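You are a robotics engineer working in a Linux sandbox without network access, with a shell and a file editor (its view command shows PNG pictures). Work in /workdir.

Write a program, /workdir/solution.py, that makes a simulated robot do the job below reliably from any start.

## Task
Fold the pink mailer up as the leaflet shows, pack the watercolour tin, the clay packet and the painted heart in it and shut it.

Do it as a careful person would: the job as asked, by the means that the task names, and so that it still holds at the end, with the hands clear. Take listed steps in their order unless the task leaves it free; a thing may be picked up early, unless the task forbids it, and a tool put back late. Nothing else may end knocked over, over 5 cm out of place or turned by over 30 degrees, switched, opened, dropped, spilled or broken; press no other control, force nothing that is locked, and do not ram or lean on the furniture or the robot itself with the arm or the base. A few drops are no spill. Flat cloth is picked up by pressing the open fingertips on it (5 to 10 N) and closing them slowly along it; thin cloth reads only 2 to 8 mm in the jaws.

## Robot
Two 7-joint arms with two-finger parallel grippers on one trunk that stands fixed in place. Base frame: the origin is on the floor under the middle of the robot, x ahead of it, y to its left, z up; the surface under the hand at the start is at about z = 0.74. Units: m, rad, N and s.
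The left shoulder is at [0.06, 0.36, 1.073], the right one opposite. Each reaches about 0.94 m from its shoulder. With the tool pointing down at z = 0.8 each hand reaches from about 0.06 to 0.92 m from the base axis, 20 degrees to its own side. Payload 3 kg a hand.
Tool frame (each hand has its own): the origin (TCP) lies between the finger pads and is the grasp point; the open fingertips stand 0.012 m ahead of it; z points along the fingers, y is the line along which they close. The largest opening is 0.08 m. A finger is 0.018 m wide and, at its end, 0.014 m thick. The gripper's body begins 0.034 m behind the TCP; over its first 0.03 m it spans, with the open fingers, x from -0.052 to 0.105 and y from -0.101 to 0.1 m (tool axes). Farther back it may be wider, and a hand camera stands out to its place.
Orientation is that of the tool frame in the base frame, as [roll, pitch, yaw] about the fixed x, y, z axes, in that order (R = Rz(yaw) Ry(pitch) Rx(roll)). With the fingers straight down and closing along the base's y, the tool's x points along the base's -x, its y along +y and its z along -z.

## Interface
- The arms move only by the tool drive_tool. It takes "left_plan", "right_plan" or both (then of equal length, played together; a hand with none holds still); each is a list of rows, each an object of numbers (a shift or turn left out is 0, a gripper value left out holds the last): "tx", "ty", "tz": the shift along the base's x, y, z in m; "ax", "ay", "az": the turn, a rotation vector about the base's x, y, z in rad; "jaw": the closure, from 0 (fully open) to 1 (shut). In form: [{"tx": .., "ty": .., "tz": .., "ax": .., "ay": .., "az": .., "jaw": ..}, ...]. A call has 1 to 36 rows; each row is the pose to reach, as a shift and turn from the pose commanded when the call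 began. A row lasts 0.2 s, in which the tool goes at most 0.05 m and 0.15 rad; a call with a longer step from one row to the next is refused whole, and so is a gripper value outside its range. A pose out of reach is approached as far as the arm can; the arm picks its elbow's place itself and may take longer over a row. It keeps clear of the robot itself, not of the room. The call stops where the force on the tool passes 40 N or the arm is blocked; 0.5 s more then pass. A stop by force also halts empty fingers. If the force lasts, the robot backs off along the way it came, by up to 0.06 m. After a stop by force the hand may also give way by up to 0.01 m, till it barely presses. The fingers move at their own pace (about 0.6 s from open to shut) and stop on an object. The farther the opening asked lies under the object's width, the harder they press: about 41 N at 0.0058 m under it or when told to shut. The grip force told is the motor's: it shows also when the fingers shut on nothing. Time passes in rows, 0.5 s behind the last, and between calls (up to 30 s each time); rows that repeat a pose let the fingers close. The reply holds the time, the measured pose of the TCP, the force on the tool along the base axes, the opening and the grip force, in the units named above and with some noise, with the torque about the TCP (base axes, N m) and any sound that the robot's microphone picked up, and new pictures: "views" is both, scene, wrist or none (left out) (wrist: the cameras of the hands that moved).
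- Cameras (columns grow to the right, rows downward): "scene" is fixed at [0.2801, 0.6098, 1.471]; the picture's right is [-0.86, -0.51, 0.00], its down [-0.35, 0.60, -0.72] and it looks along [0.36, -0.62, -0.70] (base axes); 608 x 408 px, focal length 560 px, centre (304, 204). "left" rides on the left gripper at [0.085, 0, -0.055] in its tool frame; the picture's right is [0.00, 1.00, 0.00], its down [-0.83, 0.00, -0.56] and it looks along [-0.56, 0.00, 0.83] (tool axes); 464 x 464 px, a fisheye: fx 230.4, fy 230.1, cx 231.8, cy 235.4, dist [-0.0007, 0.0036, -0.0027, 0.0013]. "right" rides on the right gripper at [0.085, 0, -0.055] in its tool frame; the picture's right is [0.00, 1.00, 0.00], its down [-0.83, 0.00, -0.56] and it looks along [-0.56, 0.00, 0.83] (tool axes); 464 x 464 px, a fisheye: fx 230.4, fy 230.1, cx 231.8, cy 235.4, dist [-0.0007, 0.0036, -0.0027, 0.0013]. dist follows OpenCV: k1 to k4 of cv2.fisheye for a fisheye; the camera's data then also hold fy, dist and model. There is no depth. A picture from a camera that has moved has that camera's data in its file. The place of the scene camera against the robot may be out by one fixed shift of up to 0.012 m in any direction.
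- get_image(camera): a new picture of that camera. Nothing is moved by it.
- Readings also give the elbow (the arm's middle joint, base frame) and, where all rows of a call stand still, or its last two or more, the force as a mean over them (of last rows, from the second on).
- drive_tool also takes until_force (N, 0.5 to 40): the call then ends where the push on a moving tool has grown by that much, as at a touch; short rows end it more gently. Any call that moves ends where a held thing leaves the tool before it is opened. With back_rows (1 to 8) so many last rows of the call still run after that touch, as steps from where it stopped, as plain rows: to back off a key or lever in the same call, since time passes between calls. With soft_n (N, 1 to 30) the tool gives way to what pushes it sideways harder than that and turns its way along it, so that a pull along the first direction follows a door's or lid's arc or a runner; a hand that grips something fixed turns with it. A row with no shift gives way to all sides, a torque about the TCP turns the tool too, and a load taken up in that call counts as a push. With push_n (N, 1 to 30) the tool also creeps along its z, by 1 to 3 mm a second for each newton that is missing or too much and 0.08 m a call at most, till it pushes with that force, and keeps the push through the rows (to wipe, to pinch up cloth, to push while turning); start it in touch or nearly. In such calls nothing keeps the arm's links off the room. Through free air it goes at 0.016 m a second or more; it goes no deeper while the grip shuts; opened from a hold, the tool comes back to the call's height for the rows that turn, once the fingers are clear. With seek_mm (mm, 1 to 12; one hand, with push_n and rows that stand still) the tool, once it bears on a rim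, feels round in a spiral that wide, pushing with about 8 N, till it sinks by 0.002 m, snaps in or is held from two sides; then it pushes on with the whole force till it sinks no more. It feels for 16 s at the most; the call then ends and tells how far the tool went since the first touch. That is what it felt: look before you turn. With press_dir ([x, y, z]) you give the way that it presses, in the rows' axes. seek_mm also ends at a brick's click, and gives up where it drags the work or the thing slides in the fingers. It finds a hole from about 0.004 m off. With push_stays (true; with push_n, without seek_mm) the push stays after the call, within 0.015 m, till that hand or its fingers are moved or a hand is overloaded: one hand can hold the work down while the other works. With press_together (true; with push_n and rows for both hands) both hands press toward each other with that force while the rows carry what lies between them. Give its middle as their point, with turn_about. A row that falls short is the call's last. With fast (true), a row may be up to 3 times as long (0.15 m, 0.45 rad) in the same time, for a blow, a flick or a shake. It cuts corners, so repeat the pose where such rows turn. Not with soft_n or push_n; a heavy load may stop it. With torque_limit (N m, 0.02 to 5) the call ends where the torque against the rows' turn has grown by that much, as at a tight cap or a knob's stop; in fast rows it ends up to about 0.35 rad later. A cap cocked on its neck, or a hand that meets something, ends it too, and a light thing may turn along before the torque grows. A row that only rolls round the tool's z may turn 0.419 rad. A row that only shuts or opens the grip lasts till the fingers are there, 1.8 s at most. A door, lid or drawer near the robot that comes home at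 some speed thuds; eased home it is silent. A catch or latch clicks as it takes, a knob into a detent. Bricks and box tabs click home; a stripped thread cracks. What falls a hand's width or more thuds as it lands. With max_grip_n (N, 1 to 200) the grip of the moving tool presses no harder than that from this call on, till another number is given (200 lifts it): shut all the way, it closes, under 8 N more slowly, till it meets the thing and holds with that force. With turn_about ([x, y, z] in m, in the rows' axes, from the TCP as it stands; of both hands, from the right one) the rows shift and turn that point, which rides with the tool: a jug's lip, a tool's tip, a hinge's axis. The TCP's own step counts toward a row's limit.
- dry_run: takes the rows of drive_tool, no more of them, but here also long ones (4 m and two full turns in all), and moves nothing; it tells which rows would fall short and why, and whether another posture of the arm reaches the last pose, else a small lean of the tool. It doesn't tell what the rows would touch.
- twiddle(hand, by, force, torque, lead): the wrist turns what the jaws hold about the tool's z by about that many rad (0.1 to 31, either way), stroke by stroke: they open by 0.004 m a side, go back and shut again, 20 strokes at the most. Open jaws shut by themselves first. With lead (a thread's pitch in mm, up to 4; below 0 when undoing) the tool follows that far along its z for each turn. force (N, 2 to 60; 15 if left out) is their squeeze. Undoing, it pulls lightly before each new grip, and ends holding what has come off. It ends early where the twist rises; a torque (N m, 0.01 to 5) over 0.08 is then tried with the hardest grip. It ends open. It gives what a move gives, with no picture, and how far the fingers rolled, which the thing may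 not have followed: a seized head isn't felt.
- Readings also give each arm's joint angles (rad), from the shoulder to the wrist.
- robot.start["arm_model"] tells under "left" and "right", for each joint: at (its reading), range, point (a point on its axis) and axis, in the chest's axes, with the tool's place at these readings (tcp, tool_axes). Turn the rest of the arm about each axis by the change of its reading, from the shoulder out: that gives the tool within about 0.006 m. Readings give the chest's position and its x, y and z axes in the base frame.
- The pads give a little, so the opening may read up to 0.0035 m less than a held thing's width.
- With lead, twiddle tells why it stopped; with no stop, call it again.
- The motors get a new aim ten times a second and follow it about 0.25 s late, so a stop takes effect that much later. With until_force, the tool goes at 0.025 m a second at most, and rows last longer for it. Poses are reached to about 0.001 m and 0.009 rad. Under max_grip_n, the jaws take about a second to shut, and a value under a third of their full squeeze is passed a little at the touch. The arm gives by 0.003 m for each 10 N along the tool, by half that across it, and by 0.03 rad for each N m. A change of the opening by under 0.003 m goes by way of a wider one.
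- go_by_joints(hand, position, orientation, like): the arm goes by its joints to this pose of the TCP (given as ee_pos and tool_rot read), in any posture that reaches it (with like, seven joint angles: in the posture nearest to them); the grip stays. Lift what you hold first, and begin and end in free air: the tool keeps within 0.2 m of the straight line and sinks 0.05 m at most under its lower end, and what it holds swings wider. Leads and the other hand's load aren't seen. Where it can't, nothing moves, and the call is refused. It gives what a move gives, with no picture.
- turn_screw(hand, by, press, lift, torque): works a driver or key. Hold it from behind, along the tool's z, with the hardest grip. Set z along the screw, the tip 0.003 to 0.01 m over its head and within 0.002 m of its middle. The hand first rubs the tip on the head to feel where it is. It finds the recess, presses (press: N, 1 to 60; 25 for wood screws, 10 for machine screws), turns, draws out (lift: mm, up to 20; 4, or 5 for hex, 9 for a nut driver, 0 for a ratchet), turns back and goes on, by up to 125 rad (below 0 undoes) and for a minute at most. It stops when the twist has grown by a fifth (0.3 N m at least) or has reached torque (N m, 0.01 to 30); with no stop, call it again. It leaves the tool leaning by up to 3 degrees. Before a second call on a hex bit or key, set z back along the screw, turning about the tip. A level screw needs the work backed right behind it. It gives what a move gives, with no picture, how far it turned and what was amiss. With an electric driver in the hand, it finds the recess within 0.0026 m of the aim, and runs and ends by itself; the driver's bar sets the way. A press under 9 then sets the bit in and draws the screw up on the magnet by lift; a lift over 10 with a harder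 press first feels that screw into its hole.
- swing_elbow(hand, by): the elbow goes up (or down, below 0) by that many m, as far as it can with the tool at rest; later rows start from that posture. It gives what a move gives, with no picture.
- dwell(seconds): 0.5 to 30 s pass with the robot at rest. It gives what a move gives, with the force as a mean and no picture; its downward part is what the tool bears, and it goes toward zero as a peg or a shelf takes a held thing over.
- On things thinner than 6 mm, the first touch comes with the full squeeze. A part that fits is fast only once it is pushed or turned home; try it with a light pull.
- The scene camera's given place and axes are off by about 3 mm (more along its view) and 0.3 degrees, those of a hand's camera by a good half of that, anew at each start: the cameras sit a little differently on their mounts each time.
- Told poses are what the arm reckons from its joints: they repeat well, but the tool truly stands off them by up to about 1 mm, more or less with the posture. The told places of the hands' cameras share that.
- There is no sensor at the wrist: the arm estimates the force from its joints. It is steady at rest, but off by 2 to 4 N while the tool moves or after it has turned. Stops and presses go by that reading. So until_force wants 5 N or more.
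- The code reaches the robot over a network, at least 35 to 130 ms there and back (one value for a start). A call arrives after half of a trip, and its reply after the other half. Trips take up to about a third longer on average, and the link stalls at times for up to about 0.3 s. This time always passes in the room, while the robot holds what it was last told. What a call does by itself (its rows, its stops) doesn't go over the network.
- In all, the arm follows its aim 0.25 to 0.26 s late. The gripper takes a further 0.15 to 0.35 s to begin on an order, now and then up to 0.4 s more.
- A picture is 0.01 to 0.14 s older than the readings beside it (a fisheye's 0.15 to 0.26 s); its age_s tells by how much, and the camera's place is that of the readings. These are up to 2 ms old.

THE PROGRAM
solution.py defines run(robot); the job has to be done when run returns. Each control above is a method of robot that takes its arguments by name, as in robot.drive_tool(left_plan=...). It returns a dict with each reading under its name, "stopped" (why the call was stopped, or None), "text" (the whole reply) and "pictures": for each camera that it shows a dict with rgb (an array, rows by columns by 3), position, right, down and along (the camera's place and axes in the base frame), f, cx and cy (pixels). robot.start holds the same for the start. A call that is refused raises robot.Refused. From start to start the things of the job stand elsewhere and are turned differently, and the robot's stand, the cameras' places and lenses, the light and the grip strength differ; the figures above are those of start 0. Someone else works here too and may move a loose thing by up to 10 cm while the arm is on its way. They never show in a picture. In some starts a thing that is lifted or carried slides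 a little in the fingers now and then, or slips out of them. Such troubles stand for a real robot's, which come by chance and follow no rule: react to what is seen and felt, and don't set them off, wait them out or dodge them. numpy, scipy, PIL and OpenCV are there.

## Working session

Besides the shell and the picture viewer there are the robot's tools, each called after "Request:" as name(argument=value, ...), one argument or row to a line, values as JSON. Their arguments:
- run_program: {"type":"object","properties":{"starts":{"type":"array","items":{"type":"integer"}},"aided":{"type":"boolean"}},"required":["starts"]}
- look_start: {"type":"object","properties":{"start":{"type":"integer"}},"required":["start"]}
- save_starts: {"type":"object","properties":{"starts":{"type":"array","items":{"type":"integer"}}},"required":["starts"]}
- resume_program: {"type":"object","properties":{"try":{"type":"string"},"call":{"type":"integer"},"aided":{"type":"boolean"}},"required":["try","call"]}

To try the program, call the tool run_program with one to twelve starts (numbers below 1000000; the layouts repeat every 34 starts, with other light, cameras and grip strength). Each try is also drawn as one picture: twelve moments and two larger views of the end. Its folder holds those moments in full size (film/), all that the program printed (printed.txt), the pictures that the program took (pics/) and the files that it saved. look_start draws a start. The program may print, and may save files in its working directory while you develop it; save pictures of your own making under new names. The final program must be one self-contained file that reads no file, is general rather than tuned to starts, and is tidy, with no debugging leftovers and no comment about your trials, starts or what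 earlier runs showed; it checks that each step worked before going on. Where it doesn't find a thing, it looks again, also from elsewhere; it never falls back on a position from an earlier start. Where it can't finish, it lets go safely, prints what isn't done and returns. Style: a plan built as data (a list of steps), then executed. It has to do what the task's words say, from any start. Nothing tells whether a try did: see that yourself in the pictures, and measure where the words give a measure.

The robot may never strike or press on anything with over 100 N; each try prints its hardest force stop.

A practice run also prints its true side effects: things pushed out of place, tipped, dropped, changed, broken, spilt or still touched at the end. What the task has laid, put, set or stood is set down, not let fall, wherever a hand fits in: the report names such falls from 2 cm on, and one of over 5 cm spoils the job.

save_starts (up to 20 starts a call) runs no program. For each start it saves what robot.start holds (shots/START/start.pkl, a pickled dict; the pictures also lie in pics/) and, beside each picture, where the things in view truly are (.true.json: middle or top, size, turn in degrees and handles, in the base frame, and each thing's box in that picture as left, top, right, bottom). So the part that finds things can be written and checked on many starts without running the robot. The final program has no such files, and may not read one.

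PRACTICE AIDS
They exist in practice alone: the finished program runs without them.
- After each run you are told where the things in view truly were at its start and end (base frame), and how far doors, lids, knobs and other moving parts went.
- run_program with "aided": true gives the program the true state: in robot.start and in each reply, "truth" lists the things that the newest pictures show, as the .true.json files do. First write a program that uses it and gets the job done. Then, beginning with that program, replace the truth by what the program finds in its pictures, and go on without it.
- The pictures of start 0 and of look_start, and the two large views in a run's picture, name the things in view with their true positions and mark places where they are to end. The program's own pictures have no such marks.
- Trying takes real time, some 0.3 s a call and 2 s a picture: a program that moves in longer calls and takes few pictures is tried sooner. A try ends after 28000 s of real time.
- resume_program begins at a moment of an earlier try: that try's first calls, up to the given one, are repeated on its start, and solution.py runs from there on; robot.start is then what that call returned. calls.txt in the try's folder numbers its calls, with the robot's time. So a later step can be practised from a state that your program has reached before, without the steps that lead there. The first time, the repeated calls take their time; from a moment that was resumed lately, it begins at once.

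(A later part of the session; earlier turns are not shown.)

View /workdir/dev/ends.png

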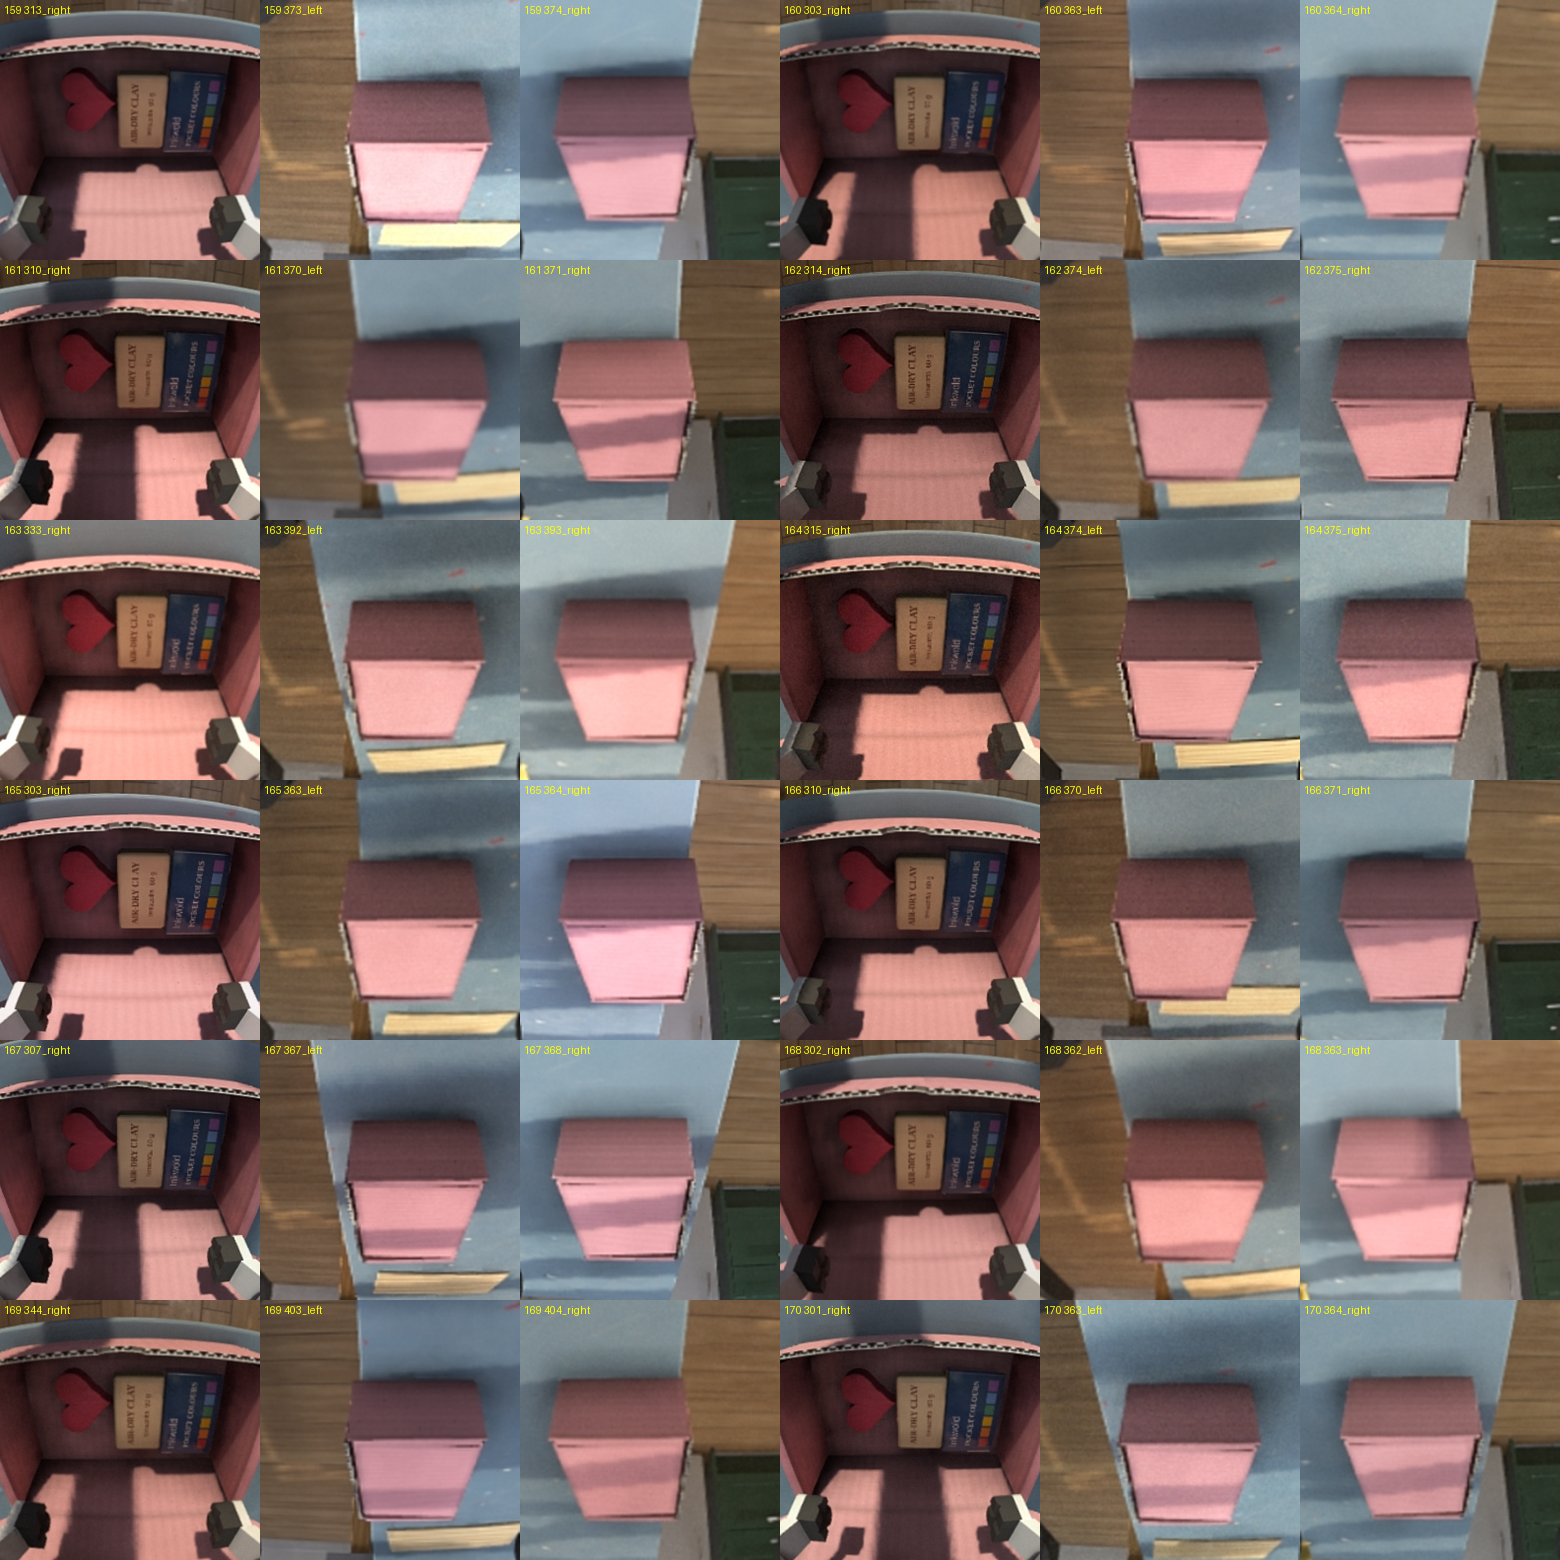

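View /workdir/dev/m163.png

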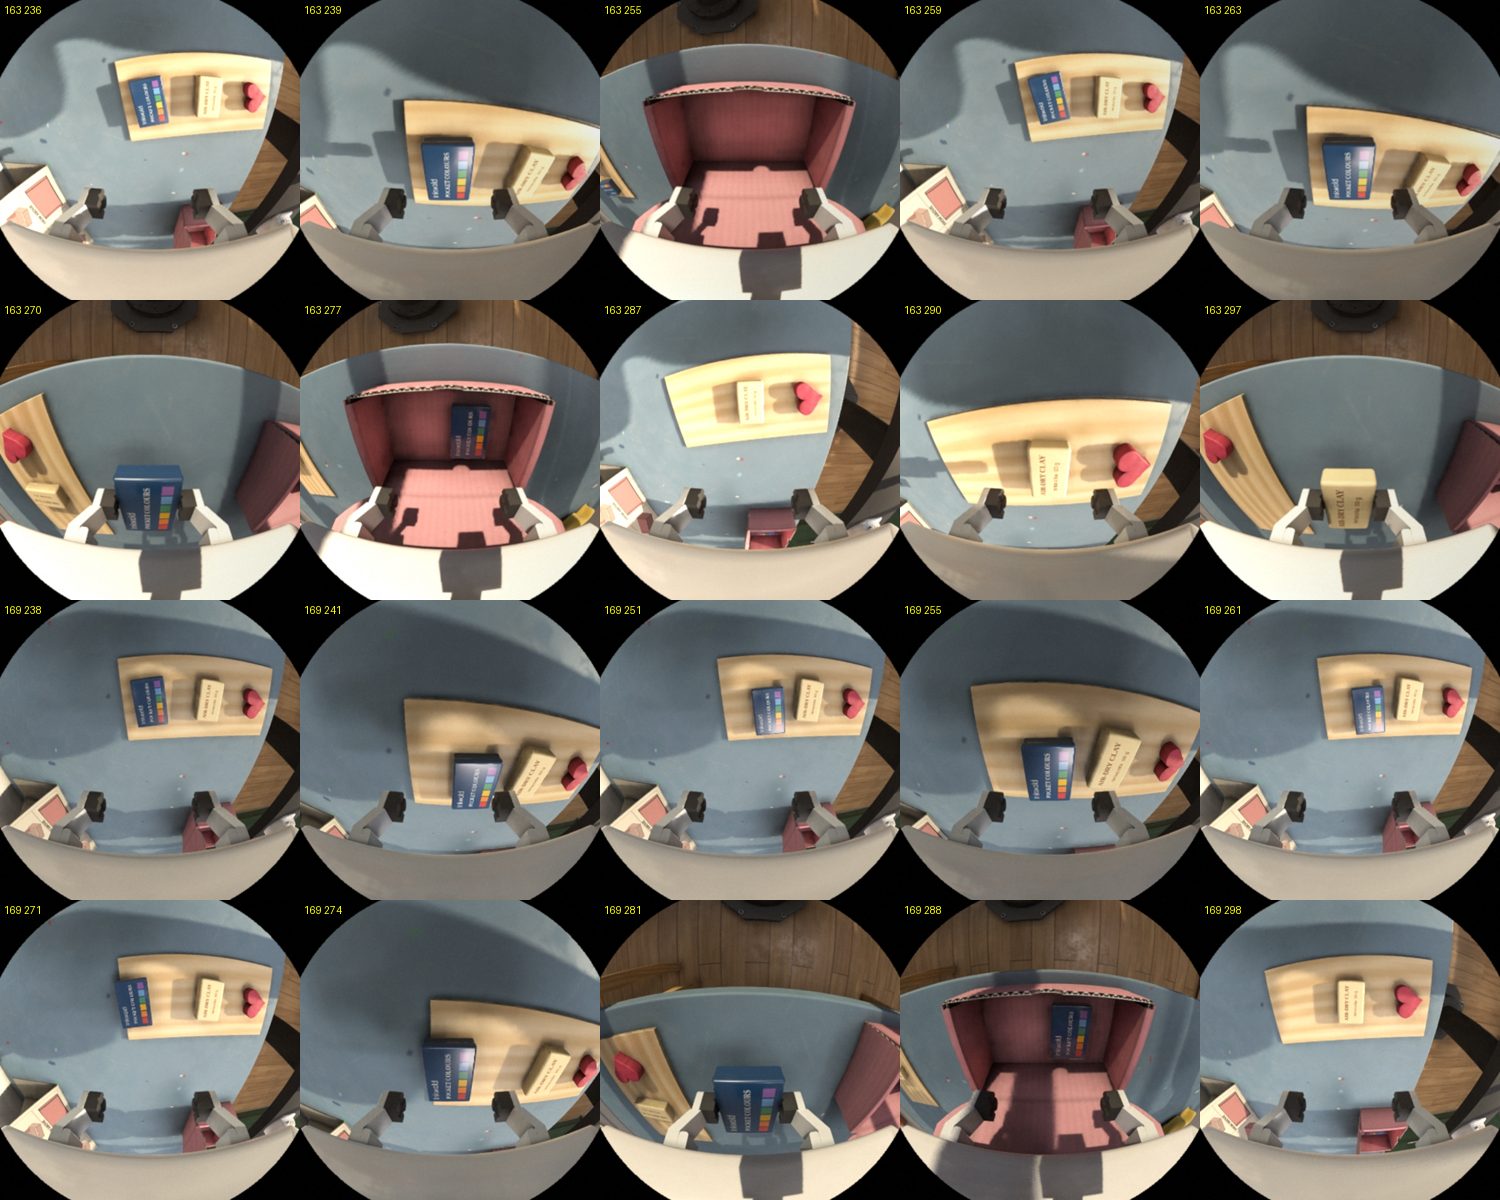

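Request:
run_program(
  starts=[171,172,173,174,175,176,177,178,179,180,181,182],
)

```text
start 171: the program ran to its end; ended at 705 s after 357 calls; force stops 0; side effects: none; picture: runs/067_start171/film.png
truly, at the start (base frame, m): pink mailer middle [0.643, 0.204, 0.741], turned -91.0 degrees; watercolour tin middle [0.735, -0.188, 0.754], turned -88.0 degrees; pink mailer inside top [0.647, 0.204, 0.743], turned -91.0 degrees; clay packet middle [0.65, -0.186, 0.754], turned -97.0 degrees; painted heart middle [0.564, -0.184, 0.754], turned -82.0 degrees; pink mailer front wall middle [0.558, 0.206, 0.741], turned to 0.0 degrees (shut 90.0, open 0.0); pink mailer left front ear middle [0.561, 0.314, 0.741], turned to -0.0 degrees (shut 90.0, open 0.0); pink mailer left outer wall middle [0.645, 0.324, 0.741], turned to -0.0 degrees (shut 90.0, open 0.0); pink mailer left wall top middle [0.646, 0.359, 0.741], turned to 0.0 degrees (shut 90.0, open 0.0); pink mailer right front ear middle [0.557, 0.097, 0.741], turned to -0.0 degrees (shut 90.0, open 0.0); pink mailer back wall middle [0.729, 0.202, 0.741], turned to -0.0 degrees (shut 90.0, open 0.0); pink mailer left back ear middle [0.729, 0.311, 0.741], turned to 0.0 degrees (shut 90.0, open 0.0); pink mailer right outer wall middle [0.641, 0.084, 0.741], turned to -0.0 degrees (shut 90.0, open 0.0); pink mailer left inner wall middle [0.647, 0.393, 0.741], turned to 0.0 degrees (shut 90.0, open 0.0); gift board middle [0.65, -0.186, 0.743], turned -92.0 degrees; pink mailer right wall top middle [0.64, 0.049, 0.741], turned to 0.0 degrees (shut 90.0, open 0.0)
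truly, at the end (base frame, m): pink mailer left wall top middle [0.553, 0.225, 0.805], turned to 88.6 degrees (shut 90.0, open 0.0); pink mailer right wall top middle [0.546, 0.055, 0.805], turned to 89.3 degrees (shut 90.0, open 0.0); pink mailer left outer wall middle [0.553, 0.229, 0.773], turned to 89.6 degrees (shut 90.0, open 0.0); pink mailer right outer wall middle [0.545, 0.052, 0.773], turned to 89.6 degrees (shut 90.0, open 0.0); pink mailer left lid wing middle [0.554, 0.217, 0.779], turned to 89.0 degrees (shut 90.0, open 0.0); pink mailer left inner wall middle [0.553, 0.221, 0.774], turned to 90.7 degrees (shut 90.0, open 0.0); pink mailer right inner wall middle [0.546, 0.059, 0.774], turned to 90.0 degrees (shut 90.0, open 0.0); gift board middle [0.65, -0.186, 0.743], turned -92.0 degrees; pink mailer lid middle [0.549, 0.14, 0.802], turned to 91.3 degrees (shut 90.0, open 0.0); pink mailer tuck flap middle [0.498, 0.142, 0.772], turned to 88.2 degrees (shut 90.0, open 0.0); pink mailer front wall middle [0.494, 0.142, 0.773], turned to 86.8 degrees (shut 90.0, open 0.0); flower centre middle [0.543, -0.485, 0.747], turned 0.0 degrees
truly, parts that move: pink mailer front wall turns from 90 (shut) to 0 (open) degrees: 0 at the start, 0 to 139.5 on the way, 86.8 at the end; pink mailer left front ear turns from 90 (shut) to 0 (open) degrees: -0 at the start, -6.7 to 129.1 on the way, 89.4 at the end; pink mailer left outer wall turns from 90 (shut) to 0 (open) degrees: -0 at the start, -0.1 to 90.4 on the way, 89.6 at the end; pink mailer left wall top turns from 90 (shut) to 0 (open) degrees: 0 at the start, -0.5 to 97.1 on the way, 88.6 at the end; pink mailer right front ear turns from 90 (shut) to 0 (open) degrees: -0 at the start, -6.7 to 127.6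 on the way, 89.4 at the end; pink mailer back wall turns from 90 (shut) to 0 (open) degrees: -0 at the start, -0 to 91.2 on the way, 91.2 at the end; pink mailer left back ear turns from 90 (shut) to 0 (open) degrees: 0 at the start, -1.4 to 127.7 on the way, 89.5 at the end; pink mailer right outer wall turns from 90 (shut) to 0 (open) degrees: -0 at the start, -0.1 to 90.4 on the way, 89.6 at the end
Trouble while trying to pack the watercolour tin: the tin is no longer under the hand
The mailer is folded, packed and shut.

start 172: the program ran to its end; ended at 644 s after 317 calls; force stops 0; side effects: none; picture: runs/067_start172/film.png
truly, at the start (base frame, m): pink mailer middle [0.567, 0.205, 0.741], turned -94.0 degrees; watercolour tin middle [0.683, -0.214, 0.754], turned -85.0 degrees; pink mailer inside top [0.571, 0.204, 0.743], turned -94.0 degrees; clay packet middle [0.598, -0.216, 0.754], turned -94.0 degrees; painted heart middle [0.512, -0.218, 0.754], turned -79.0 degrees; pink mailer left outer wall middle [0.576, 0.324, 0.741], turned to -0.0 degrees (shut 90.0, open 0.0); pink mailer left front ear middle [0.491, 0.32, 0.741], turned to -0.0 degrees (shut 90.0, open 0.0); pink mailer front wall middle [0.482, 0.211, 0.741], turned to 0.0 degrees (shut 90.0, open 0.0); pink mailer left wall top middle [0.579, 0.359, 0.741], turned to 0.0 degrees (shut 90.0, open 0.0); pink mailer left back ear middle [0.659, 0.307, 0.741], turned to 0.0 degrees (shut 90.0, open 0.0); pink mailer back wall middle [0.652, 0.198, 0.741], turned to -0.0 degrees (shut 90.0, open 0.0); pink mailer left inner wall middle [0.581, 0.393, 0.741], turned to 0.0 degrees (shut 90.0, open 0.0); gift board middle [0.598, -0.216, 0.743], turned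 -89.0 degrees; pink mailer right front ear middle [0.475, 0.103, 0.741], turned to -0.0 degrees (shut 90.0, open 0.0); pink mailer right outer wall middle [0.558, 0.085, 0.741], turned to -0.0 degrees (shut 90.0, open 0.0); pink mailer right back ear middle [0.643, 0.09, 0.741], turned to 0.0 degrees (shut 90.0, open 0.0)
truly, at the end (base frame, m): pink mailer left wall top middle [0.496, 0.246, 0.805], turned to 89.4 degrees (shut 90.0, open 0.0); pink mailer right wall top middle [0.497, 0.075, 0.805], turned to 89.1 degrees (shut 90.0, open 0.0); pink mailer left outer wall middle [0.496, 0.249, 0.773], turned to 89.6 degrees (shut 90.0, open 0.0); pink mailer right outer wall middle [0.497, 0.072, 0.773], turned to 89.6 degrees (shut 90.0, open 0.0); pink mailer left inner wall middle [0.496, 0.242, 0.774], turned to 89.9 degrees (shut 90.0, open 0.0); pink mailer right inner wall middle [0.497, 0.079, 0.774], turned to 90.2 degrees (shut 90.0, open 0.0); gift board middle [0.598, -0.216, 0.743], turned -89.0 degrees; pink mailer lid middle [0.497, 0.16, 0.802], turned to 91.3 degrees (shut 90.0, open 0.0); pink mailer tuck flap middle [0.445, 0.16, 0.772], turned to 88.2 degrees (shut 90.0, open 0.0); pink mailer front wall middle [0.441, 0.16, 0.773], turned to 86.7 degrees (shut 90.0, open 0.0)
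truly, parts that move: pink mailer left outer wall turns from 90 (shut) to 0 (open) degrees: -0 at the start, -0 to 90.4 on the way, 89.6 at the end; pink mailer left front ear turns from 90 (shut) to 0 (open) degrees: -0 at the start, -6.9 to 129.6 on the way, 89.4 at the end; pink mailer front wall turns from 90 (shut) to 0 (open) degrees: 0 at the start, 0 to 139.8 on the way, 86.7 at the end; pink mailer left wall top turns from 90 (shut) to 0 (open) degrees: 0 at the start, -0.5 to 93.3 on the way, 89.4 at the end; pink mailer left back ear turns from 90 (shut) to 0 (open) degrees: 0 at the start, -1.4 to 126 on the way, 89.5 at the end; pink mailer back wall turns from 90 (shut) to 0 (open) degrees: -0 at the start, -0 to 91.2 on the way, 91.2 at the end; pink mailer left inner wall turns from 90 (shut) to 0 (open) degrees: 0 at the start, 0 to 106.2 on the way, 89.9 at the end; pink mailer right front ear turns from 90 (shut) to 0 (open) degrees: -0 at the start, -6.9 to 129.3 on the way, 89.4 at the end
The mailer is folded, packed and shut.

start 173: the program ran to its end; ended at 632 s after 317 calls; force stops 0; side effects: none; picture: runs/067_start173/film.png
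truly, at the start (base frame, m): pink mailer middle [0.529, 0.211, 0.741], turned -85.0 degrees; watercolour tin middle [0.63, -0.186, 0.754], turned -91.0 degrees; pink mailer inside top [0.533, 0.212, 0.743], turned -85.0 degrees; clay packet middle [0.545, -0.179, 0.754], turned -100.0 degrees; painted heart middle [0.459, -0.172, 0.754], turned -85.0 degrees; pink mailer left front ear middle [0.436, 0.313, 0.741], turned to -0.0 degrees (shut 90.0, open 0.0); pink mailer front wall middle [0.444, 0.205, 0.741], turned to 0.0 degrees (shut 90.0, open 0.0); pink mailer left outer wall middle [0.519, 0.331, 0.741], turned to -0.0 degrees (shut 90.0, open 0.0); pink mailer left wall top middle [0.517, 0.366, 0.741], turned to 0.0 degrees (shut 90.0, open 0.0); pink mailer left inner wall middle [0.514, 0.4, 0.741], turned to 0.0 degrees (shut 90.0, open 0.0); pink mailer left back ear middle [0.604, 0.326, 0.741], turned to 0.0 degrees (shut 90.0, open 0.0); pink mailer back wall middle [0.614, 0.218, 0.741], turned to -0.0 degrees (shut 90.0, open 0.0); gift board middle [0.545, -0.179, 0.743], turned -95.0 degrees; pink mailer right front ear middle [0.454, 0.096, 0.741], turned to -0.0 degrees (shut 90.0, open 0.0); pink mailer right outer wall middle [0.538, 0.092, 0.741], turned to -0.0 degrees (shut 90.0, open 0.0); pink mailer right wall top middle [0.541, 0.057, 0.741], turned to 0.0 degrees (shut 90.0, open 0.0)
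truly, at the end (base frame, m): pink mailer middle [0.472, 0.204, 0.741], turned -88.0 degrees; pink mailer right wall top middle [0.476, 0.119, 0.805], turned to 89.8 degrees (shut 90.0, open 0.0); pink mailer left wall top middle [0.469, 0.289, 0.805], turned to 89.2 degrees (shut 90.0, open 0.0); pink mailer right outer wall middle [0.476, 0.115, 0.773], turned to 89.6 degrees (shut 90.0, open 0.0); pink mailer left outer wall middle [0.469, 0.292, 0.773], turned to 89.6 degrees (shut 90.0, open 0.0); pink mailer right inner wall middle [0.475, 0.122, 0.774], turned to 89.6 degrees (shut 90.0, open 0.0); pink mailer left inner wall middle [0.469, 0.285, 0.774], turned to 90.1 degrees (shut 90.0, open 0.0); gift board middle [0.545, -0.179, 0.743], turned -95.0 degrees; pink mailer lid middle [0.473, 0.204, 0.802], turned to 91.3 degrees (shut 90.0, open 0.0); pink mailer tuck flap middle [0.421, 0.202, 0.772], turned to 88.2 degrees (shut 90.0, open 0.0); pink mailer front wall middle [0.417, 0.202, 0.773], turned to 86.7 degrees (shut 90.0, open 0.0); yellow napkin middle [0.808, 0.581, 0.764], its own corners [[0.841, 0.567, 0.744], [0.88, 0.504, 0.751], [0.726, 0.631, 0.741], [0.82, 0.646, 0.74]], 21% lying open
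truly, parts that move: pink mailer left front ear turns from 90 (shut) to 0 (open) degrees: -0 at the start, -6.7 to 129.4 on the way, 89.4 at the end; pink mailer front wall turns from 90 (shut) to 0 (open) degrees: 0 at the start, 0 to 139.6 on the way, 86.7 at the end; pink mailer left outer wall turns from 90 (shut) to 0 (open) degrees: -0 at the start, -0 to 90.4 on the way, 89.6 at the end; pink mailer left wall top turns from 90 (shut) to 0 (open) degrees: 0 at the start, -0.6 to 93.5 on the way, 89.2 at the end; pink mailer left inner wall turns from 90 (shut) to 0 (open) degrees: 0 at the start, 0 to 108.7 on the way, 90.1 at the end; pink mailer left back ear turns from 90 (shut) to 0 (open) degrees: 0 at the start, -1.4 to 126.5 on the way, 89.5 at the end; pink mailer back wall turns from 90 (shut) to 0 (open) degrees: -0 at the start, -0 to 91.2 on the way, 91.2 at the end; pink mailer right front ear turns from 90 (shut) to 0 (open) degrees: -0 at the start, -6.7 to 129.2 on the way, 89.4 at the end
The mailer is folded, packed and shut.

start 174: the program ran to its end; ended at 642 s after 322 calls; force stops 0; side effects: none; picture: runs/067_start174/film.png
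truly, at the start (base frame, m): pink mailer middle [0.563, 0.075, 0.741], turned -90.0 degrees; watercolour tin middle [0.652, -0.256, 0.754], turned -87.0 degrees; pink mailer inside top [0.567, 0.075, 0.743], turned -90.0 degrees; clay packet middle [0.567, -0.254, 0.754], turned -96.0 degrees; painted heart middle [0.482, -0.253, 0.754], turned -81.0 degrees; gift board middle [0.567, -0.254, 0.743], turned -91.0 degrees; pink mailer left back ear middle [0.647, 0.184, 0.741], turned to 0.0 degrees (shut 90.0, open 0.0); pink mailer left lid wing middle [0.733, 0.175, 0.741], turned to 0.0 degrees (shut 90.0, open 0.0); pink mailer left wall top middle [0.563, 0.23, 0.741], turned to 0.0 degrees (shut 90.0, open 0.0); pink mailer left outer wall middle [0.563, 0.195, 0.741], turned to -0.0 degrees (shut 90.0, open 0.0); pink mailer left inner wall middle [0.563, 0.264, 0.741], turned to 0.0 degrees (shut 90.0, open 0.0); pink mailer right inner wall middle [0.563, -0.114, 0.741], turned to 0.0 degrees (shut 90.0, open 0.0); pink mailer back wall middle [0.649, 0.075, 0.741], turned to -0.0 degrees (shut 90.0, open 0.0); pink mailer lid middle [0.732, 0.075, 0.741], turned to -0.0 degrees (shut 90.0, open 0.0); pink mailer right wall top middle [0.563, -0.08, 0.741], turned to 0.0 degrees (shut 90.0, open 0.0); pink mailer left front ear middle [0.479, 0.184, 0.741], turned to -0.0 degrees (shut 90.0, open 0.0)
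truly, at the end (base frame, m): pink mailer right wall top middle [0.491, 0.031, 0.805], turned to 89.5 degrees (shut 90.0, open 0.0); pink mailer left wall top middle [0.486, 0.202, 0.805], turned to 89.5 degrees (shut 90.0, open 0.0); pink mailer right outer wall middle [0.491, 0.028, 0.773], turned to 89.6 degrees (shut 90.0, open 0.0); pink mailer left outer wall middle [0.486, 0.205, 0.773], turned to 89.6 degrees (shut 90.0, open 0.0); pink mailer right inner wall middle [0.491, 0.035, 0.774], turned to 89.9 degrees (shut 90.0, open 0.0); pink mailer left inner wall middle [0.486, 0.198, 0.774], turned to 89.8 degrees (shut 90.0, open 0.0); gift board middle [0.567, -0.254, 0.743], turned -91.0 degrees; pink mailer lid middle [0.489, 0.117, 0.802], turned to 91.3 degrees (shut 90.0, open 0.0); pink mailer front wall middle [0.433, 0.115, 0.773], turned to 86.7 degrees (shut 90.0, open 0.0); yellow napkin middle [0.808, 0.481, 0.764], its own corners [[0.841, 0.467, 0.744], [0.88, 0.404, 0.751], [0.726, 0.531, 0.741], [0.82, 0.546, 0.74]], 21% lying open
truly, parts that move: pink mailer left back ear turns from 90 (shut) to 0 (open) degrees: 0 at the start, -1.4 to 126.1 on the way, 89.5 at the end; pink mailer left lid wing turns from 90 (shut) to 0 (open) degrees: 0 at the start, -0.7 to 130.3 on the way, 89 at the end; pink mailer left wall top turns from 90 (shut) to 0 (open) degrees: 0 at the start, -0.5 to 92.6 on the way, 89.5 at the end; pink mailer left outer wall turns from 90 (shut) to 0 (open) degrees: -0 at the start, -0.1 to 90.4 on the way, 89.6 at the end; pink mailer left inner wall turns from 90 (shut) to 0 (open) degrees: 0 at the start, 0 to 108.8 on the way, 89.8 at the end; pink mailer right inner wall turns from 90 (shut) to 0 (open) degrees: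 0 at the start, 0 to 114 on the way, 89.9 at the end; pink mailer back wall turns from 90 (shut) to 0 (open) degrees: -0 at the start, -0 to 91.2 on the way, 91.2 at the end; pink mailer lid turns from 90 (shut) to 0 (open) degrees: -0 at the start, -3.2 to 91.3 on the way, 91.3 at the end
The mailer is folded, packed and shut.

start 175: the program ran to its end; ended at 737 s after 357 calls; force stops 0; side effects: none; picture: runs/067_start175/film.png
truly, at the start (base frame, m): pink mailer middle [0.608, 0.107, 0.741], turned -88.0 degrees; watercolour tin middle [0.735, -0.303, 0.754], turned -81.0 degrees; pink mailer inside top [0.612, 0.107, 0.743], turned -88.0 degrees; clay packet middle [0.65, -0.31, 0.754], turned -90.0 degrees; painted heart middle [0.565, -0.317, 0.754], turned -75.0 degrees; gift board middle [0.65, -0.31, 0.743], turned -85.0 degrees; pink mailer left back ear middle [0.689, 0.218, 0.741], turned to 0.0 degrees (shut 90.0, open 0.0); flower centre middle [0.597, -0.585, 0.747], turned 0.0 degrees; flower centre middle [0.543, -0.585, 0.747], turned 0.0 degrees; pink mailer back wall middle [0.694, 0.109, 0.741], turned to -0.0 degrees (shut 90.0, open 0.0); pink mailer left outer wall middle [0.605, 0.227, 0.741], turned to -0.0 degrees (shut 90.0, open 0.0); flower centre middle [0.651, -0.585, 0.747], turned 0.0 degrees; pink mailer left wall top middle [0.604, 0.262, 0.741], turned to 0.0 degrees (shut 90.0, open 0.0); pink mailer left lid wing middle [0.775, 0.212, 0.741], turned to 0.0 degrees (shut 90.0, open 0.0); tallest stem middle [0.655, -0.658, 0.827], turned -90.0 degrees; short stem middle [0.547, -0.658, 0.807], turned -90.0 degrees
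truly, at the end (base frame, m): pink mailer middle [0.548, 0.117, 0.741], turned -86.0 degrees; pink mailer right wall top middle [0.554, 0.032, 0.805], turned to 89.3 degrees (shut 90.0, open 0.0); pink mailer left wall top middle [0.542, 0.202, 0.805], turned to 89.8 degrees (shut 90.0, open 0.0); pink mailer right lid wing middle [0.551, 0.039, 0.79], turned to 88.8 degrees (shut 90.0, open 0.0); pink mailer left lid wing middle [0.539, 0.194, 0.79], turned to 88.8 degrees (shut 90.0, open 0.0); pink mailer right outer wall middle [0.555, 0.028, 0.773], turned to 89.6 degrees (shut 90.0, open 0.0); pink mailer left outer wall middle [0.541, 0.205, 0.773], turned to 89.6 degrees (shut 90.0, open 0.0); pink mailer lid middle [0.549, 0.117, 0.813], turned to 79.4 degrees (shut 90.0, open 0.0); pink mailer tuck flap middle [0.497, 0.113, 0.794], turned to 97.6 degrees (shut 90.0, open 0.0); pink mailer front wall middle [0.492, 0.112, 0.773], turned to 86.8 degrees (shut 90.0, open 0.0); gift board middle [0.65, -0.31, 0.743], turned -85.0 degrees; yellow napkin middle [0.908, 0.481, 0.764], its own corners [[0.941, 0.467, 0.744], [0.98, 0.404, 0.751], [0.826, 0.531, 0.741], [0.92, 0.546, 0.74]], 21% lying open
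truly, parts that move: pink mailer left back ear turns from 90 (shut) to 0 (open) degrees: 0 at the start, -1.4 to 122.3 on the way, 89.5 at the end; pink mailer back wall turns from 90 (shut) to 0 (open) degrees: -0 at the start, -0 to 91.2 on the way, 91.2 at the end; pink mailer left outer wall turns from 90 (shut) to 0 (open) degrees: -0 at the start, -0 to 89.9 on the way, 89.6 at the end; pink mailer left wall top turns from 90 (shut) to 0 (open) degrees: 0 at the start, -0.5 to 92.2 on the way, 89.8 at the end; pink mailer left lid wing turns from 90 (shut) to 0 (open) degrees: 0 at the start, -0.6 to 124.9 on the way, 88.8 at the end; pink mailer lid turns from 90 (shut) to 0 (open) degrees: -0 at the start, -4.5 to 80.4 on the way, 79.4 at the end; pink mailer left inner wall turns from 90 (shut) to 0 (open) degrees: 0 at the start, 0 to 107.2 on the way, 89.6 at the end; pink mailer left front ear turns from 90 (shut) to 0 (open) degrees: -0 at the start, -6.9 to 126.3 on the way, 89.4 at the end
Trouble while trying to tuck the lid in: row 1 steps farther than a row can; nothing moved
Trouble while trying to tuck the lid in: the lid panel stands at 79 degrees
The mailer is folded, packed and shut.

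start 176: the program ran to its end; ended at 708 s after 357 calls; force stops 0; side effects: none; picture: runs/067_start176/film.png
truly, at the start (base frame, m): pink mailer middle [0.622, 0.159, 0.741], turned -83.0 degrees; watercolour tin middle [0.736, -0.222, 0.754], turned -90.0 degrees; pink mailer inside top [0.626, 0.159, 0.743], turned -83.0 degrees; clay packet middle [0.651, -0.216, 0.754], turned -99.0 degrees; painted heart middle [0.565, -0.21, 0.754], turned -84.0 degrees; gift board middle [0.651, -0.216, 0.743], turned -94.0 degrees; pink mailer left outer wall middle [0.606, 0.278, 0.741], turned to -0.0 degrees (shut 90.0, open 0.0); pink mailer left wall top middle [0.602, 0.312, 0.741], turned to 0.0 degrees (shut 90.0, open 0.0); pink mailer left inner wall middle [0.597, 0.346, 0.741], turned to 0.0 degrees (shut 90.0, open 0.0); flower centre middle [0.597, -0.535, 0.747], turned 0.0 degrees; flower centre middle [0.651, -0.535, 0.747], turned 0.0 degrees; pink mailer left front ear middle [0.524, 0.256, 0.741], turned to -0.0 degrees (shut 90.0, open 0.0); pink mailer left back ear middle [0.691, 0.277, 0.741], turned to 0.0 degrees (shut 90.0, open 0.0); tallest stem middle [0.655, -0.608, 0.827], turned -90.0 degrees; flower centre middle [0.543, -0.535, 0.747], turned 0.0 degrees; flower centre middle [0.705, -0.535, 0.747], turned 0.0 degrees
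truly, at the end (base frame, m): pink mailer middle [0.547, 0.144, 0.741], turned -90.0 degrees; pink mailer right wall top middle [0.547, 0.058, 0.805], turned to 89.1 degrees (shut 90.0, open 0.0); pink mailer left wall top middle [0.546, 0.229, 0.805], turned to 89.0 degrees (shut 90.0, open 0.0); pink mailer right outer wall middle [0.547, 0.055, 0.773], turned to 89.6 degrees (shut 90.0, open 0.0); pink mailer left outer wall middle [0.546, 0.232, 0.773], turned to 89.6 degrees (shut 90.0, open 0.0); pink mailer right inner wall middle [0.547, 0.062, 0.774], turned to 90.3 degrees (shut 90.0, open 0.0); pink mailer left inner wall middle [0.546, 0.225, 0.774], turned to 90.4 degrees (shut 90.0, open 0.0); gift board middle [0.651, -0.216, 0.743], turned -94.0 degrees; pink mailer lid middle [0.547, 0.144, 0.802], turned to 91.3 degrees (shut 90.0, open 0.0); pink mailer tuck flap middle [0.495, 0.143, 0.772], turned to 88.2 degrees (shut 90.0, open 0.0); pink mailer front wall middle [0.491, 0.143, 0.773], turned to 86.4 degrees (shut 90.0, open 0.0)
truly, parts that move: pink mailer left outer wall turns from 90 (shut) to 0 (open) degrees: -0 at the start, -0.1 to 90.4 on the way, 89.6 at the end; pink mailer left wall top turns from 90 (shut) to 0 (open) degrees: 0 at the start, -0.5 to 91.6 on the way, 89 at the end; pink mailer left inner wall turns from 90 (shut) to 0 (open) degrees: 0 at the start, 0 to 106.5 on the way, 90.4 at the end; pink mailer left front ear turns from 90 (shut) to 0 (open) degrees: -0 at the start, -6.7 to 129.2 on the way, 89.4 at the end; pink mailer left back ear turns from 90 (shut) to 0 (open) degrees: 0 at the start, -1.4 to 123.2 on the way, 89.5 at the end; pink mailer front wall turns from 90 (shut) to 0 (open) degrees: 0 at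 the start, 0 to 139.7 on the way, 86.4 at the end; pink mailer back wall turns from 90 (shut) to 0 (open) degrees: -0 at the start, -0 to 91.2 on the way, 91.2 at the end; pink mailer right inner wall turns from 90 (shut) to 0 (open) degrees: 0 at the start, 0 to 108.1 on the way, 90.3 at the end
Trouble while trying to pack the watercolour tin: the tin is no longer under the hand
The mailer is folded, packed and shut.

start 177: the program ran to its end; ended at 684 s after 324 calls; force stops 0; side effects: none; picture: runs/067_start177/film.png
truly, at the start (base frame, m): pink mailer middle [0.611, 0.209, 0.741], turned -92.0 degrees; watercolour tin middle [0.727, -0.196, 0.754], turned -84.0 degrees; pink mailer inside top [0.615, 0.209, 0.743], turned -92.0 degrees; clay packet middle [0.642, -0.199, 0.754], turned -93.0 degrees; painted heart middle [0.556, -0.202, 0.754], turned -78.0 degrees; gift board middle [0.642, -0.199, 0.743], turned -88.0 degrees; pink mailer front wall middle [0.526, 0.212, 0.741], turned to 0.0 degrees (shut 90.0, open 0.0); pink mailer right front ear middle [0.523, 0.104, 0.741], turned to -0.0 degrees (shut 90.0, open 0.0); pink mailer left front ear middle [0.531, 0.321, 0.741], turned to -0.0 degrees (shut 90.0, open 0.0); pink mailer right outer wall middle [0.606, 0.089, 0.741], turned to -0.0 degrees (shut 90.0, open 0.0); pink mailer left outer wall middle [0.615, 0.329, 0.741], turned to -0.0 degrees (shut 90.0, open 0.0); pink mailer back wall middle [0.696, 0.206, 0.741], turned to -0.0 degrees (shut 90.0, open 0.0); pink mailer right wall top middle [0.605, 0.055, 0.741], turned to 0.0 degrees (shut 90.0, open 0.0); pink mailer left wall top middle [0.616, 0.364, 0.741], turned to 0.0 degrees (shut 90.0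, open 0.0); pink mailer right back ear middle [0.691, 0.098, 0.741], turned to 0.0 degrees (shut 90.0, open 0.0); pink mailer left back ear middle [0.699, 0.315, 0.741], turned to 0.0 degrees (shut 90.0, open 0.0)
truly, at the end (base frame, m): pink mailer left wall top middle [0.545, 0.23, 0.805], turned to 89.4 degrees (shut 90.0, open 0.0); pink mailer right wall top middle [0.548, 0.06, 0.805], turned to 89.2 degrees (shut 90.0, open 0.0); pink mailer left outer wall middle [0.545, 0.234, 0.773], turned to 89.6 degrees (shut 90.0, open 0.0); pink mailer right outer wall middle [0.548, 0.057, 0.773], turned to 89.6 degrees (shut 90.0, open 0.0); pink mailer left inner wall middle [0.545, 0.227, 0.774], turned to 90.0 degrees (shut 90.0, open 0.0); pink mailer right inner wall middle [0.547, 0.064, 0.774], turned to 90.1 degrees (shut 90.0, open 0.0); gift board middle [0.642, -0.199, 0.743], turned -88.0 degrees; pink mailer lid middle [0.547, 0.145, 0.802], turned to 91.3 degrees (shut 90.0, open 0.0); pink mailer front wall middle [0.491, 0.144, 0.773], turned to 86.6 degrees (shut 90.0, open 0.0); flower centre middle [0.543, -0.485, 0.747], turned 0.0 degrees; flower centre middle [0.597, -0.485, 0.747], turned 0.0 degrees
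truly, parts that move: pink mailer front wall turns from 90 (shut) to 0 (open) degrees: 0 at the start, 0 to 139.4 on the way, 86.6 at the end; pink mailer right front ear turns from 90 (shut) to 0 (open) degrees: -0 at the start, -6.7 to 131.9 on the way, 89.4 at the end; pink mailer left front ear turns from 90 (shut) to 0 (open) degrees: -0 at the start, -6.7 to 128 on the way, 89.4 at the end; pink mailer right outer wall turns from 90 (shut) to 0 (open) degrees: -0 at the start, -0.2 to 90.4 on the way, 89.6 at the end; pink mailer left outer wall turns from 90 (shut) to 0 (open) degrees: -0 at the start, -0.1 to 90.4 on the way, 89.6 at the end; pink mailer back wall turns from 90 (shut) to 0 (open) degrees: -0 at the start, -0 to 91.2 on the way, 91.2 at the end; pink mailer right wall top turns from 90 (shut) to 0 (open) degrees: 0 at the start, -0.5 to 94.6 on the way, 89.2 at the end; pink mailer left wall top turns from 90 (shut) to 0 (open) degrees: 0 at the start, -0.5 to 92.1 on the way, 89.4 at the end
The mailer is folded, packed and shut.

start 178: the program ran to its end; ended at 642 s after 321 calls; force stops 0; side effects: none; picture: runs/067_start178/film.png
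truly, at the start (base frame, m): pink mailer middle [0.563, 0.125, 0.741], turned -90.0 degrees; watercolour tin middle [0.639, -0.167, 0.754], turned -71.0 degrees; pink mailer inside top [0.567, 0.125, 0.743], turned -90.0 degrees; clay packet middle [0.556, -0.189, 0.754], turned -80.0 degrees; painted heart middle [0.474, -0.21, 0.754], turned -65.0 degrees; gift board middle [0.556, -0.189, 0.743], turned -75.0 degrees; flower centre middle [0.551, -0.535, 0.747], turned 0.0 degrees; flower centre middle [0.605, -0.535, 0.747], turned 0.0 degrees; flower centre middle [0.497, -0.535, 0.747], turned 0.0 degrees; tallest stem middle [0.555, -0.608, 0.827], turned -90.0 degrees; pink mailer back wall middle [0.649, 0.125, 0.741], turned to -0.0 degrees (shut 90.0, open 0.0); tall stem middle [0.609, -0.608, 0.817], turned -90.0 degrees; pink mailer left back ear middle [0.647, 0.234, 0.741], turned to 0.0 degrees (shut 90.0, open 0.0); flower centre middle [0.443, -0.535, 0.747], turned 0.0 degrees; pink mailer lid middle [0.732, 0.125, 0.741], turned to -0.0 degrees (shut 90.0, open 0.0); pink mailer left outer wall middle [0.563, 0.245, 0.741], turned to -0.0 degrees (shut 90.0, open 0.0)
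truly, at the end (base frame, m): pink mailer right wall top middle [0.497, 0.118, 0.805], turned to 89.4 degrees (shut 90.0, open 0.0); pink mailer left wall top middle [0.507, 0.288, 0.805], turned to 89.3 degrees (shut 90.0, open 0.0); pink mailer right outer wall middle [0.497, 0.114, 0.773], turned to 89.6 degrees (shut 90.0, open 0.0); pink mailer left outer wall middle [0.507, 0.291, 0.773], turned to 89.6 degrees (shut 90.0, open 0.0); pink mailer right inner wall middle [0.497, 0.121, 0.774], turned to 90.0 degrees (shut 90.0, open 0.0); pink mailer left inner wall middle [0.507, 0.284, 0.774], turned to 90.1 degrees (shut 90.0, open 0.0); gift board middle [0.556, -0.189, 0.743], turned -75.0 degrees; pink mailer lid middle [0.502, 0.203, 0.802], turned to 91.3 degrees (shut 90.0, open 0.0); pink mailer front wall middle [0.446, 0.206, 0.773], turned to 86.3 degrees (shut 90.0, open 0.0); yellow napkin middle [0.808, 0.531, 0.764], its own corners [[0.841, 0.517, 0.744], [0.88, 0.454, 0.751], [0.726, 0.581, 0.741], [0.82, 0.596, 0.74]], 21% lying open
truly, parts that move: pink mailer back wall turns from 90 (shut) to 0 (open) degrees: -0 at the start, -0 to 91.2 on the way, 91.2 at the end; pink mailer left back ear turns from 90 (shut) to 0 (open) degrees: 0 at the start, -1.4 to 124.3 on the way, 89.5 at the end; pink mailer lid turns from 90 (shut) to 0 (open) degrees: -0 at the start, -2.9 to 91.3 on the way, 91.3 at the end; pink mailer left outer wall turns from 90 (shut) to 0 (open) degrees: -0 at the start, -0.1 to 90.4 on the way, 89.6 at the end; pink mailer left lid wing turns from 90 (shut) to 0 (open) degrees: 0 at the start, 0 to 128.7 on the way, 89 at the end; pink mailer left wall top turns from 90 (shut) to 0 (open) degrees: 0 at the start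, -0.6 to 92.6 on the way, 89.3 at the end; pink mailer right back ear turns from 90 (shut) to 0 (open) degrees: 0 at the start, -1.4 to 127 on the way, 89.5 at the end; pink mailer front wall turns from 90 (shut) to 0 (open) degrees: 0 at the start, 0 to 140.1 on the way, 86.3 at the end
The mailer is folded, packed and shut.

start 179: the program ran to its end; ended at 622 s after 315 calls; force stops 0; side effects: none; picture: runs/067_start179/film.png
truly, at the start (base frame, m): pink mailer middle [0.528, 0.169, 0.741], turned -93.0 degrees; watercolour tin middle [0.649, -0.207, 0.754], turned -96.0 degrees; pink mailer inside top [0.532, 0.169, 0.743], turned -93.0 degrees; clay packet middle [0.566, -0.192, 0.754], turned -105.0 degrees; painted heart middle [0.481, -0.178, 0.754], turned -90.0 degrees; pink mailer back wall middle [0.613, 0.165, 0.741], turned to -0.0 degrees (shut 90.0, open 0.0); pink mailer left outer wall middle [0.533, 0.289, 0.741], turned to -0.0 degrees (shut 90.0, open 0.0); pink mailer left back ear middle [0.616, 0.274, 0.741], turned to 0.0 degrees (shut 90.0, open 0.0); pink mailer left wall top middle [0.534, 0.324, 0.741], turned to 0.0 degrees (shut 90.0, open 0.0); pink mailer front wall middle [0.442, 0.173, 0.741], turned to 0.0 degrees (shut 90.0, open 0.0); pink mailer left front ear middle [0.448, 0.281, 0.741], turned to -0.0 degrees (shut 90.0, open 0.0); pink mailer left inner wall middle [0.536, 0.358, 0.741], turned to 0.0 degrees (shut 90.0, open 0.0); pink mailer lid middle [0.697, 0.161, 0.741], turned to -0.0 degrees (shut 90.0, open 0.0); pink mailer left lid wing middle [0.701, 0.261, 0.741], turned to 0.0 degrees (shut 90.0, open 0.0); pink mailer right back ear middle [0.607, 0.056, 0.741],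 turned to 0.0 degrees (shut 90.0, open 0.0); pink mailer right outer wall middle [0.522, 0.049, 0.741], turned to -0.0 degrees (shut 90.0, open 0.0)
truly, at the end (base frame, m): pink mailer middle [0.476, 0.193, 0.741], turned -88.0 degrees; pink mailer right wall top middle [0.48, 0.108, 0.805], turned to 89.1 degrees (shut 90.0, open 0.0); pink mailer left wall top middle [0.473, 0.279, 0.805], turned to 89.0 degrees (shut 90.0, open 0.0); pink mailer right outer wall middle [0.48, 0.105, 0.773], turned to 89.6 degrees (shut 90.0, open 0.0); pink mailer left outer wall middle [0.473, 0.282, 0.773], turned to 89.6 degrees (shut 90.0, open 0.0); pink mailer right inner wall middle [0.48, 0.112, 0.774], turned to 90.3 degrees (shut 90.0, open 0.0); pink mailer left inner wall middle [0.473, 0.275, 0.774], turned to 90.3 degrees (shut 90.0, open 0.0); gift board middle [0.566, -0.192, 0.743], turned -100.0 degrees; pink mailer lid middle [0.477, 0.193, 0.802], turned to 91.3 degrees (shut 90.0, open 0.0); pink mailer tuck flap middle [0.425, 0.191, 0.772], turned to 88.2 degrees (shut 90.0, open 0.0); pink mailer front wall middle [0.42, 0.191, 0.773], turned to 86.6 degrees (shut 90.0, open 0.0); yellow napkin middle [0.808, 0.531, 0.764], its own corners [[0.841, 0.517, 0.744], [0.88, 0.454, 0.751], [0.726, 0.581, 0.741], [0.82, 0.596, 0.74]], 21% lying open
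truly, parts that move: pink mailer back wall turns from 90 (shut) to 0 (open) degrees: -0 at the start, -0 to 91.2 on the way, 91.2 at the end; pink mailer left outer wall turns from 90 (shut) to 0 (open) degrees: -0 at the start, -0.1 to 90.4 on the way, 89.6 at the end; pink mailer left back ear turns from 90 (shut) to 0 (open) degrees: 0 at the start, -1.4 to 124.4 on the way, 89.5 at the end; pink mailer left wall top turns from 90 (shut) to 0 (open) degrees: 0 at the start, -0.6 to 95.2 on the way, 89 at the end; pink mailer front wall turns from 90 (shut) to 0 (open) degrees: 0 at the start, 0 to 140.2 on the way, 86.6 at the end; pink mailer left front ear turns from 90 (shut) to 0 (open) degrees: -0 at the start, -7.7 to 128.6 on the way, 89.4 at the end; pink mailer left inner wall turns from 90 (shut) to 0 (open) degrees: 0 at the start, 0 to 108.4 on the way, 90.3 at the end; pink mailer lid turns from 90 (shut) to 0 (open) degrees: -0 at the start, -4.1 to 91.3 on the way, 91.3 at the end
The mailer is folded, packed and shut.

start 180: the program ran to its end; ended at 653 s after 323 calls; force stops 0; side effects: none; picture: runs/067_start180/film.png
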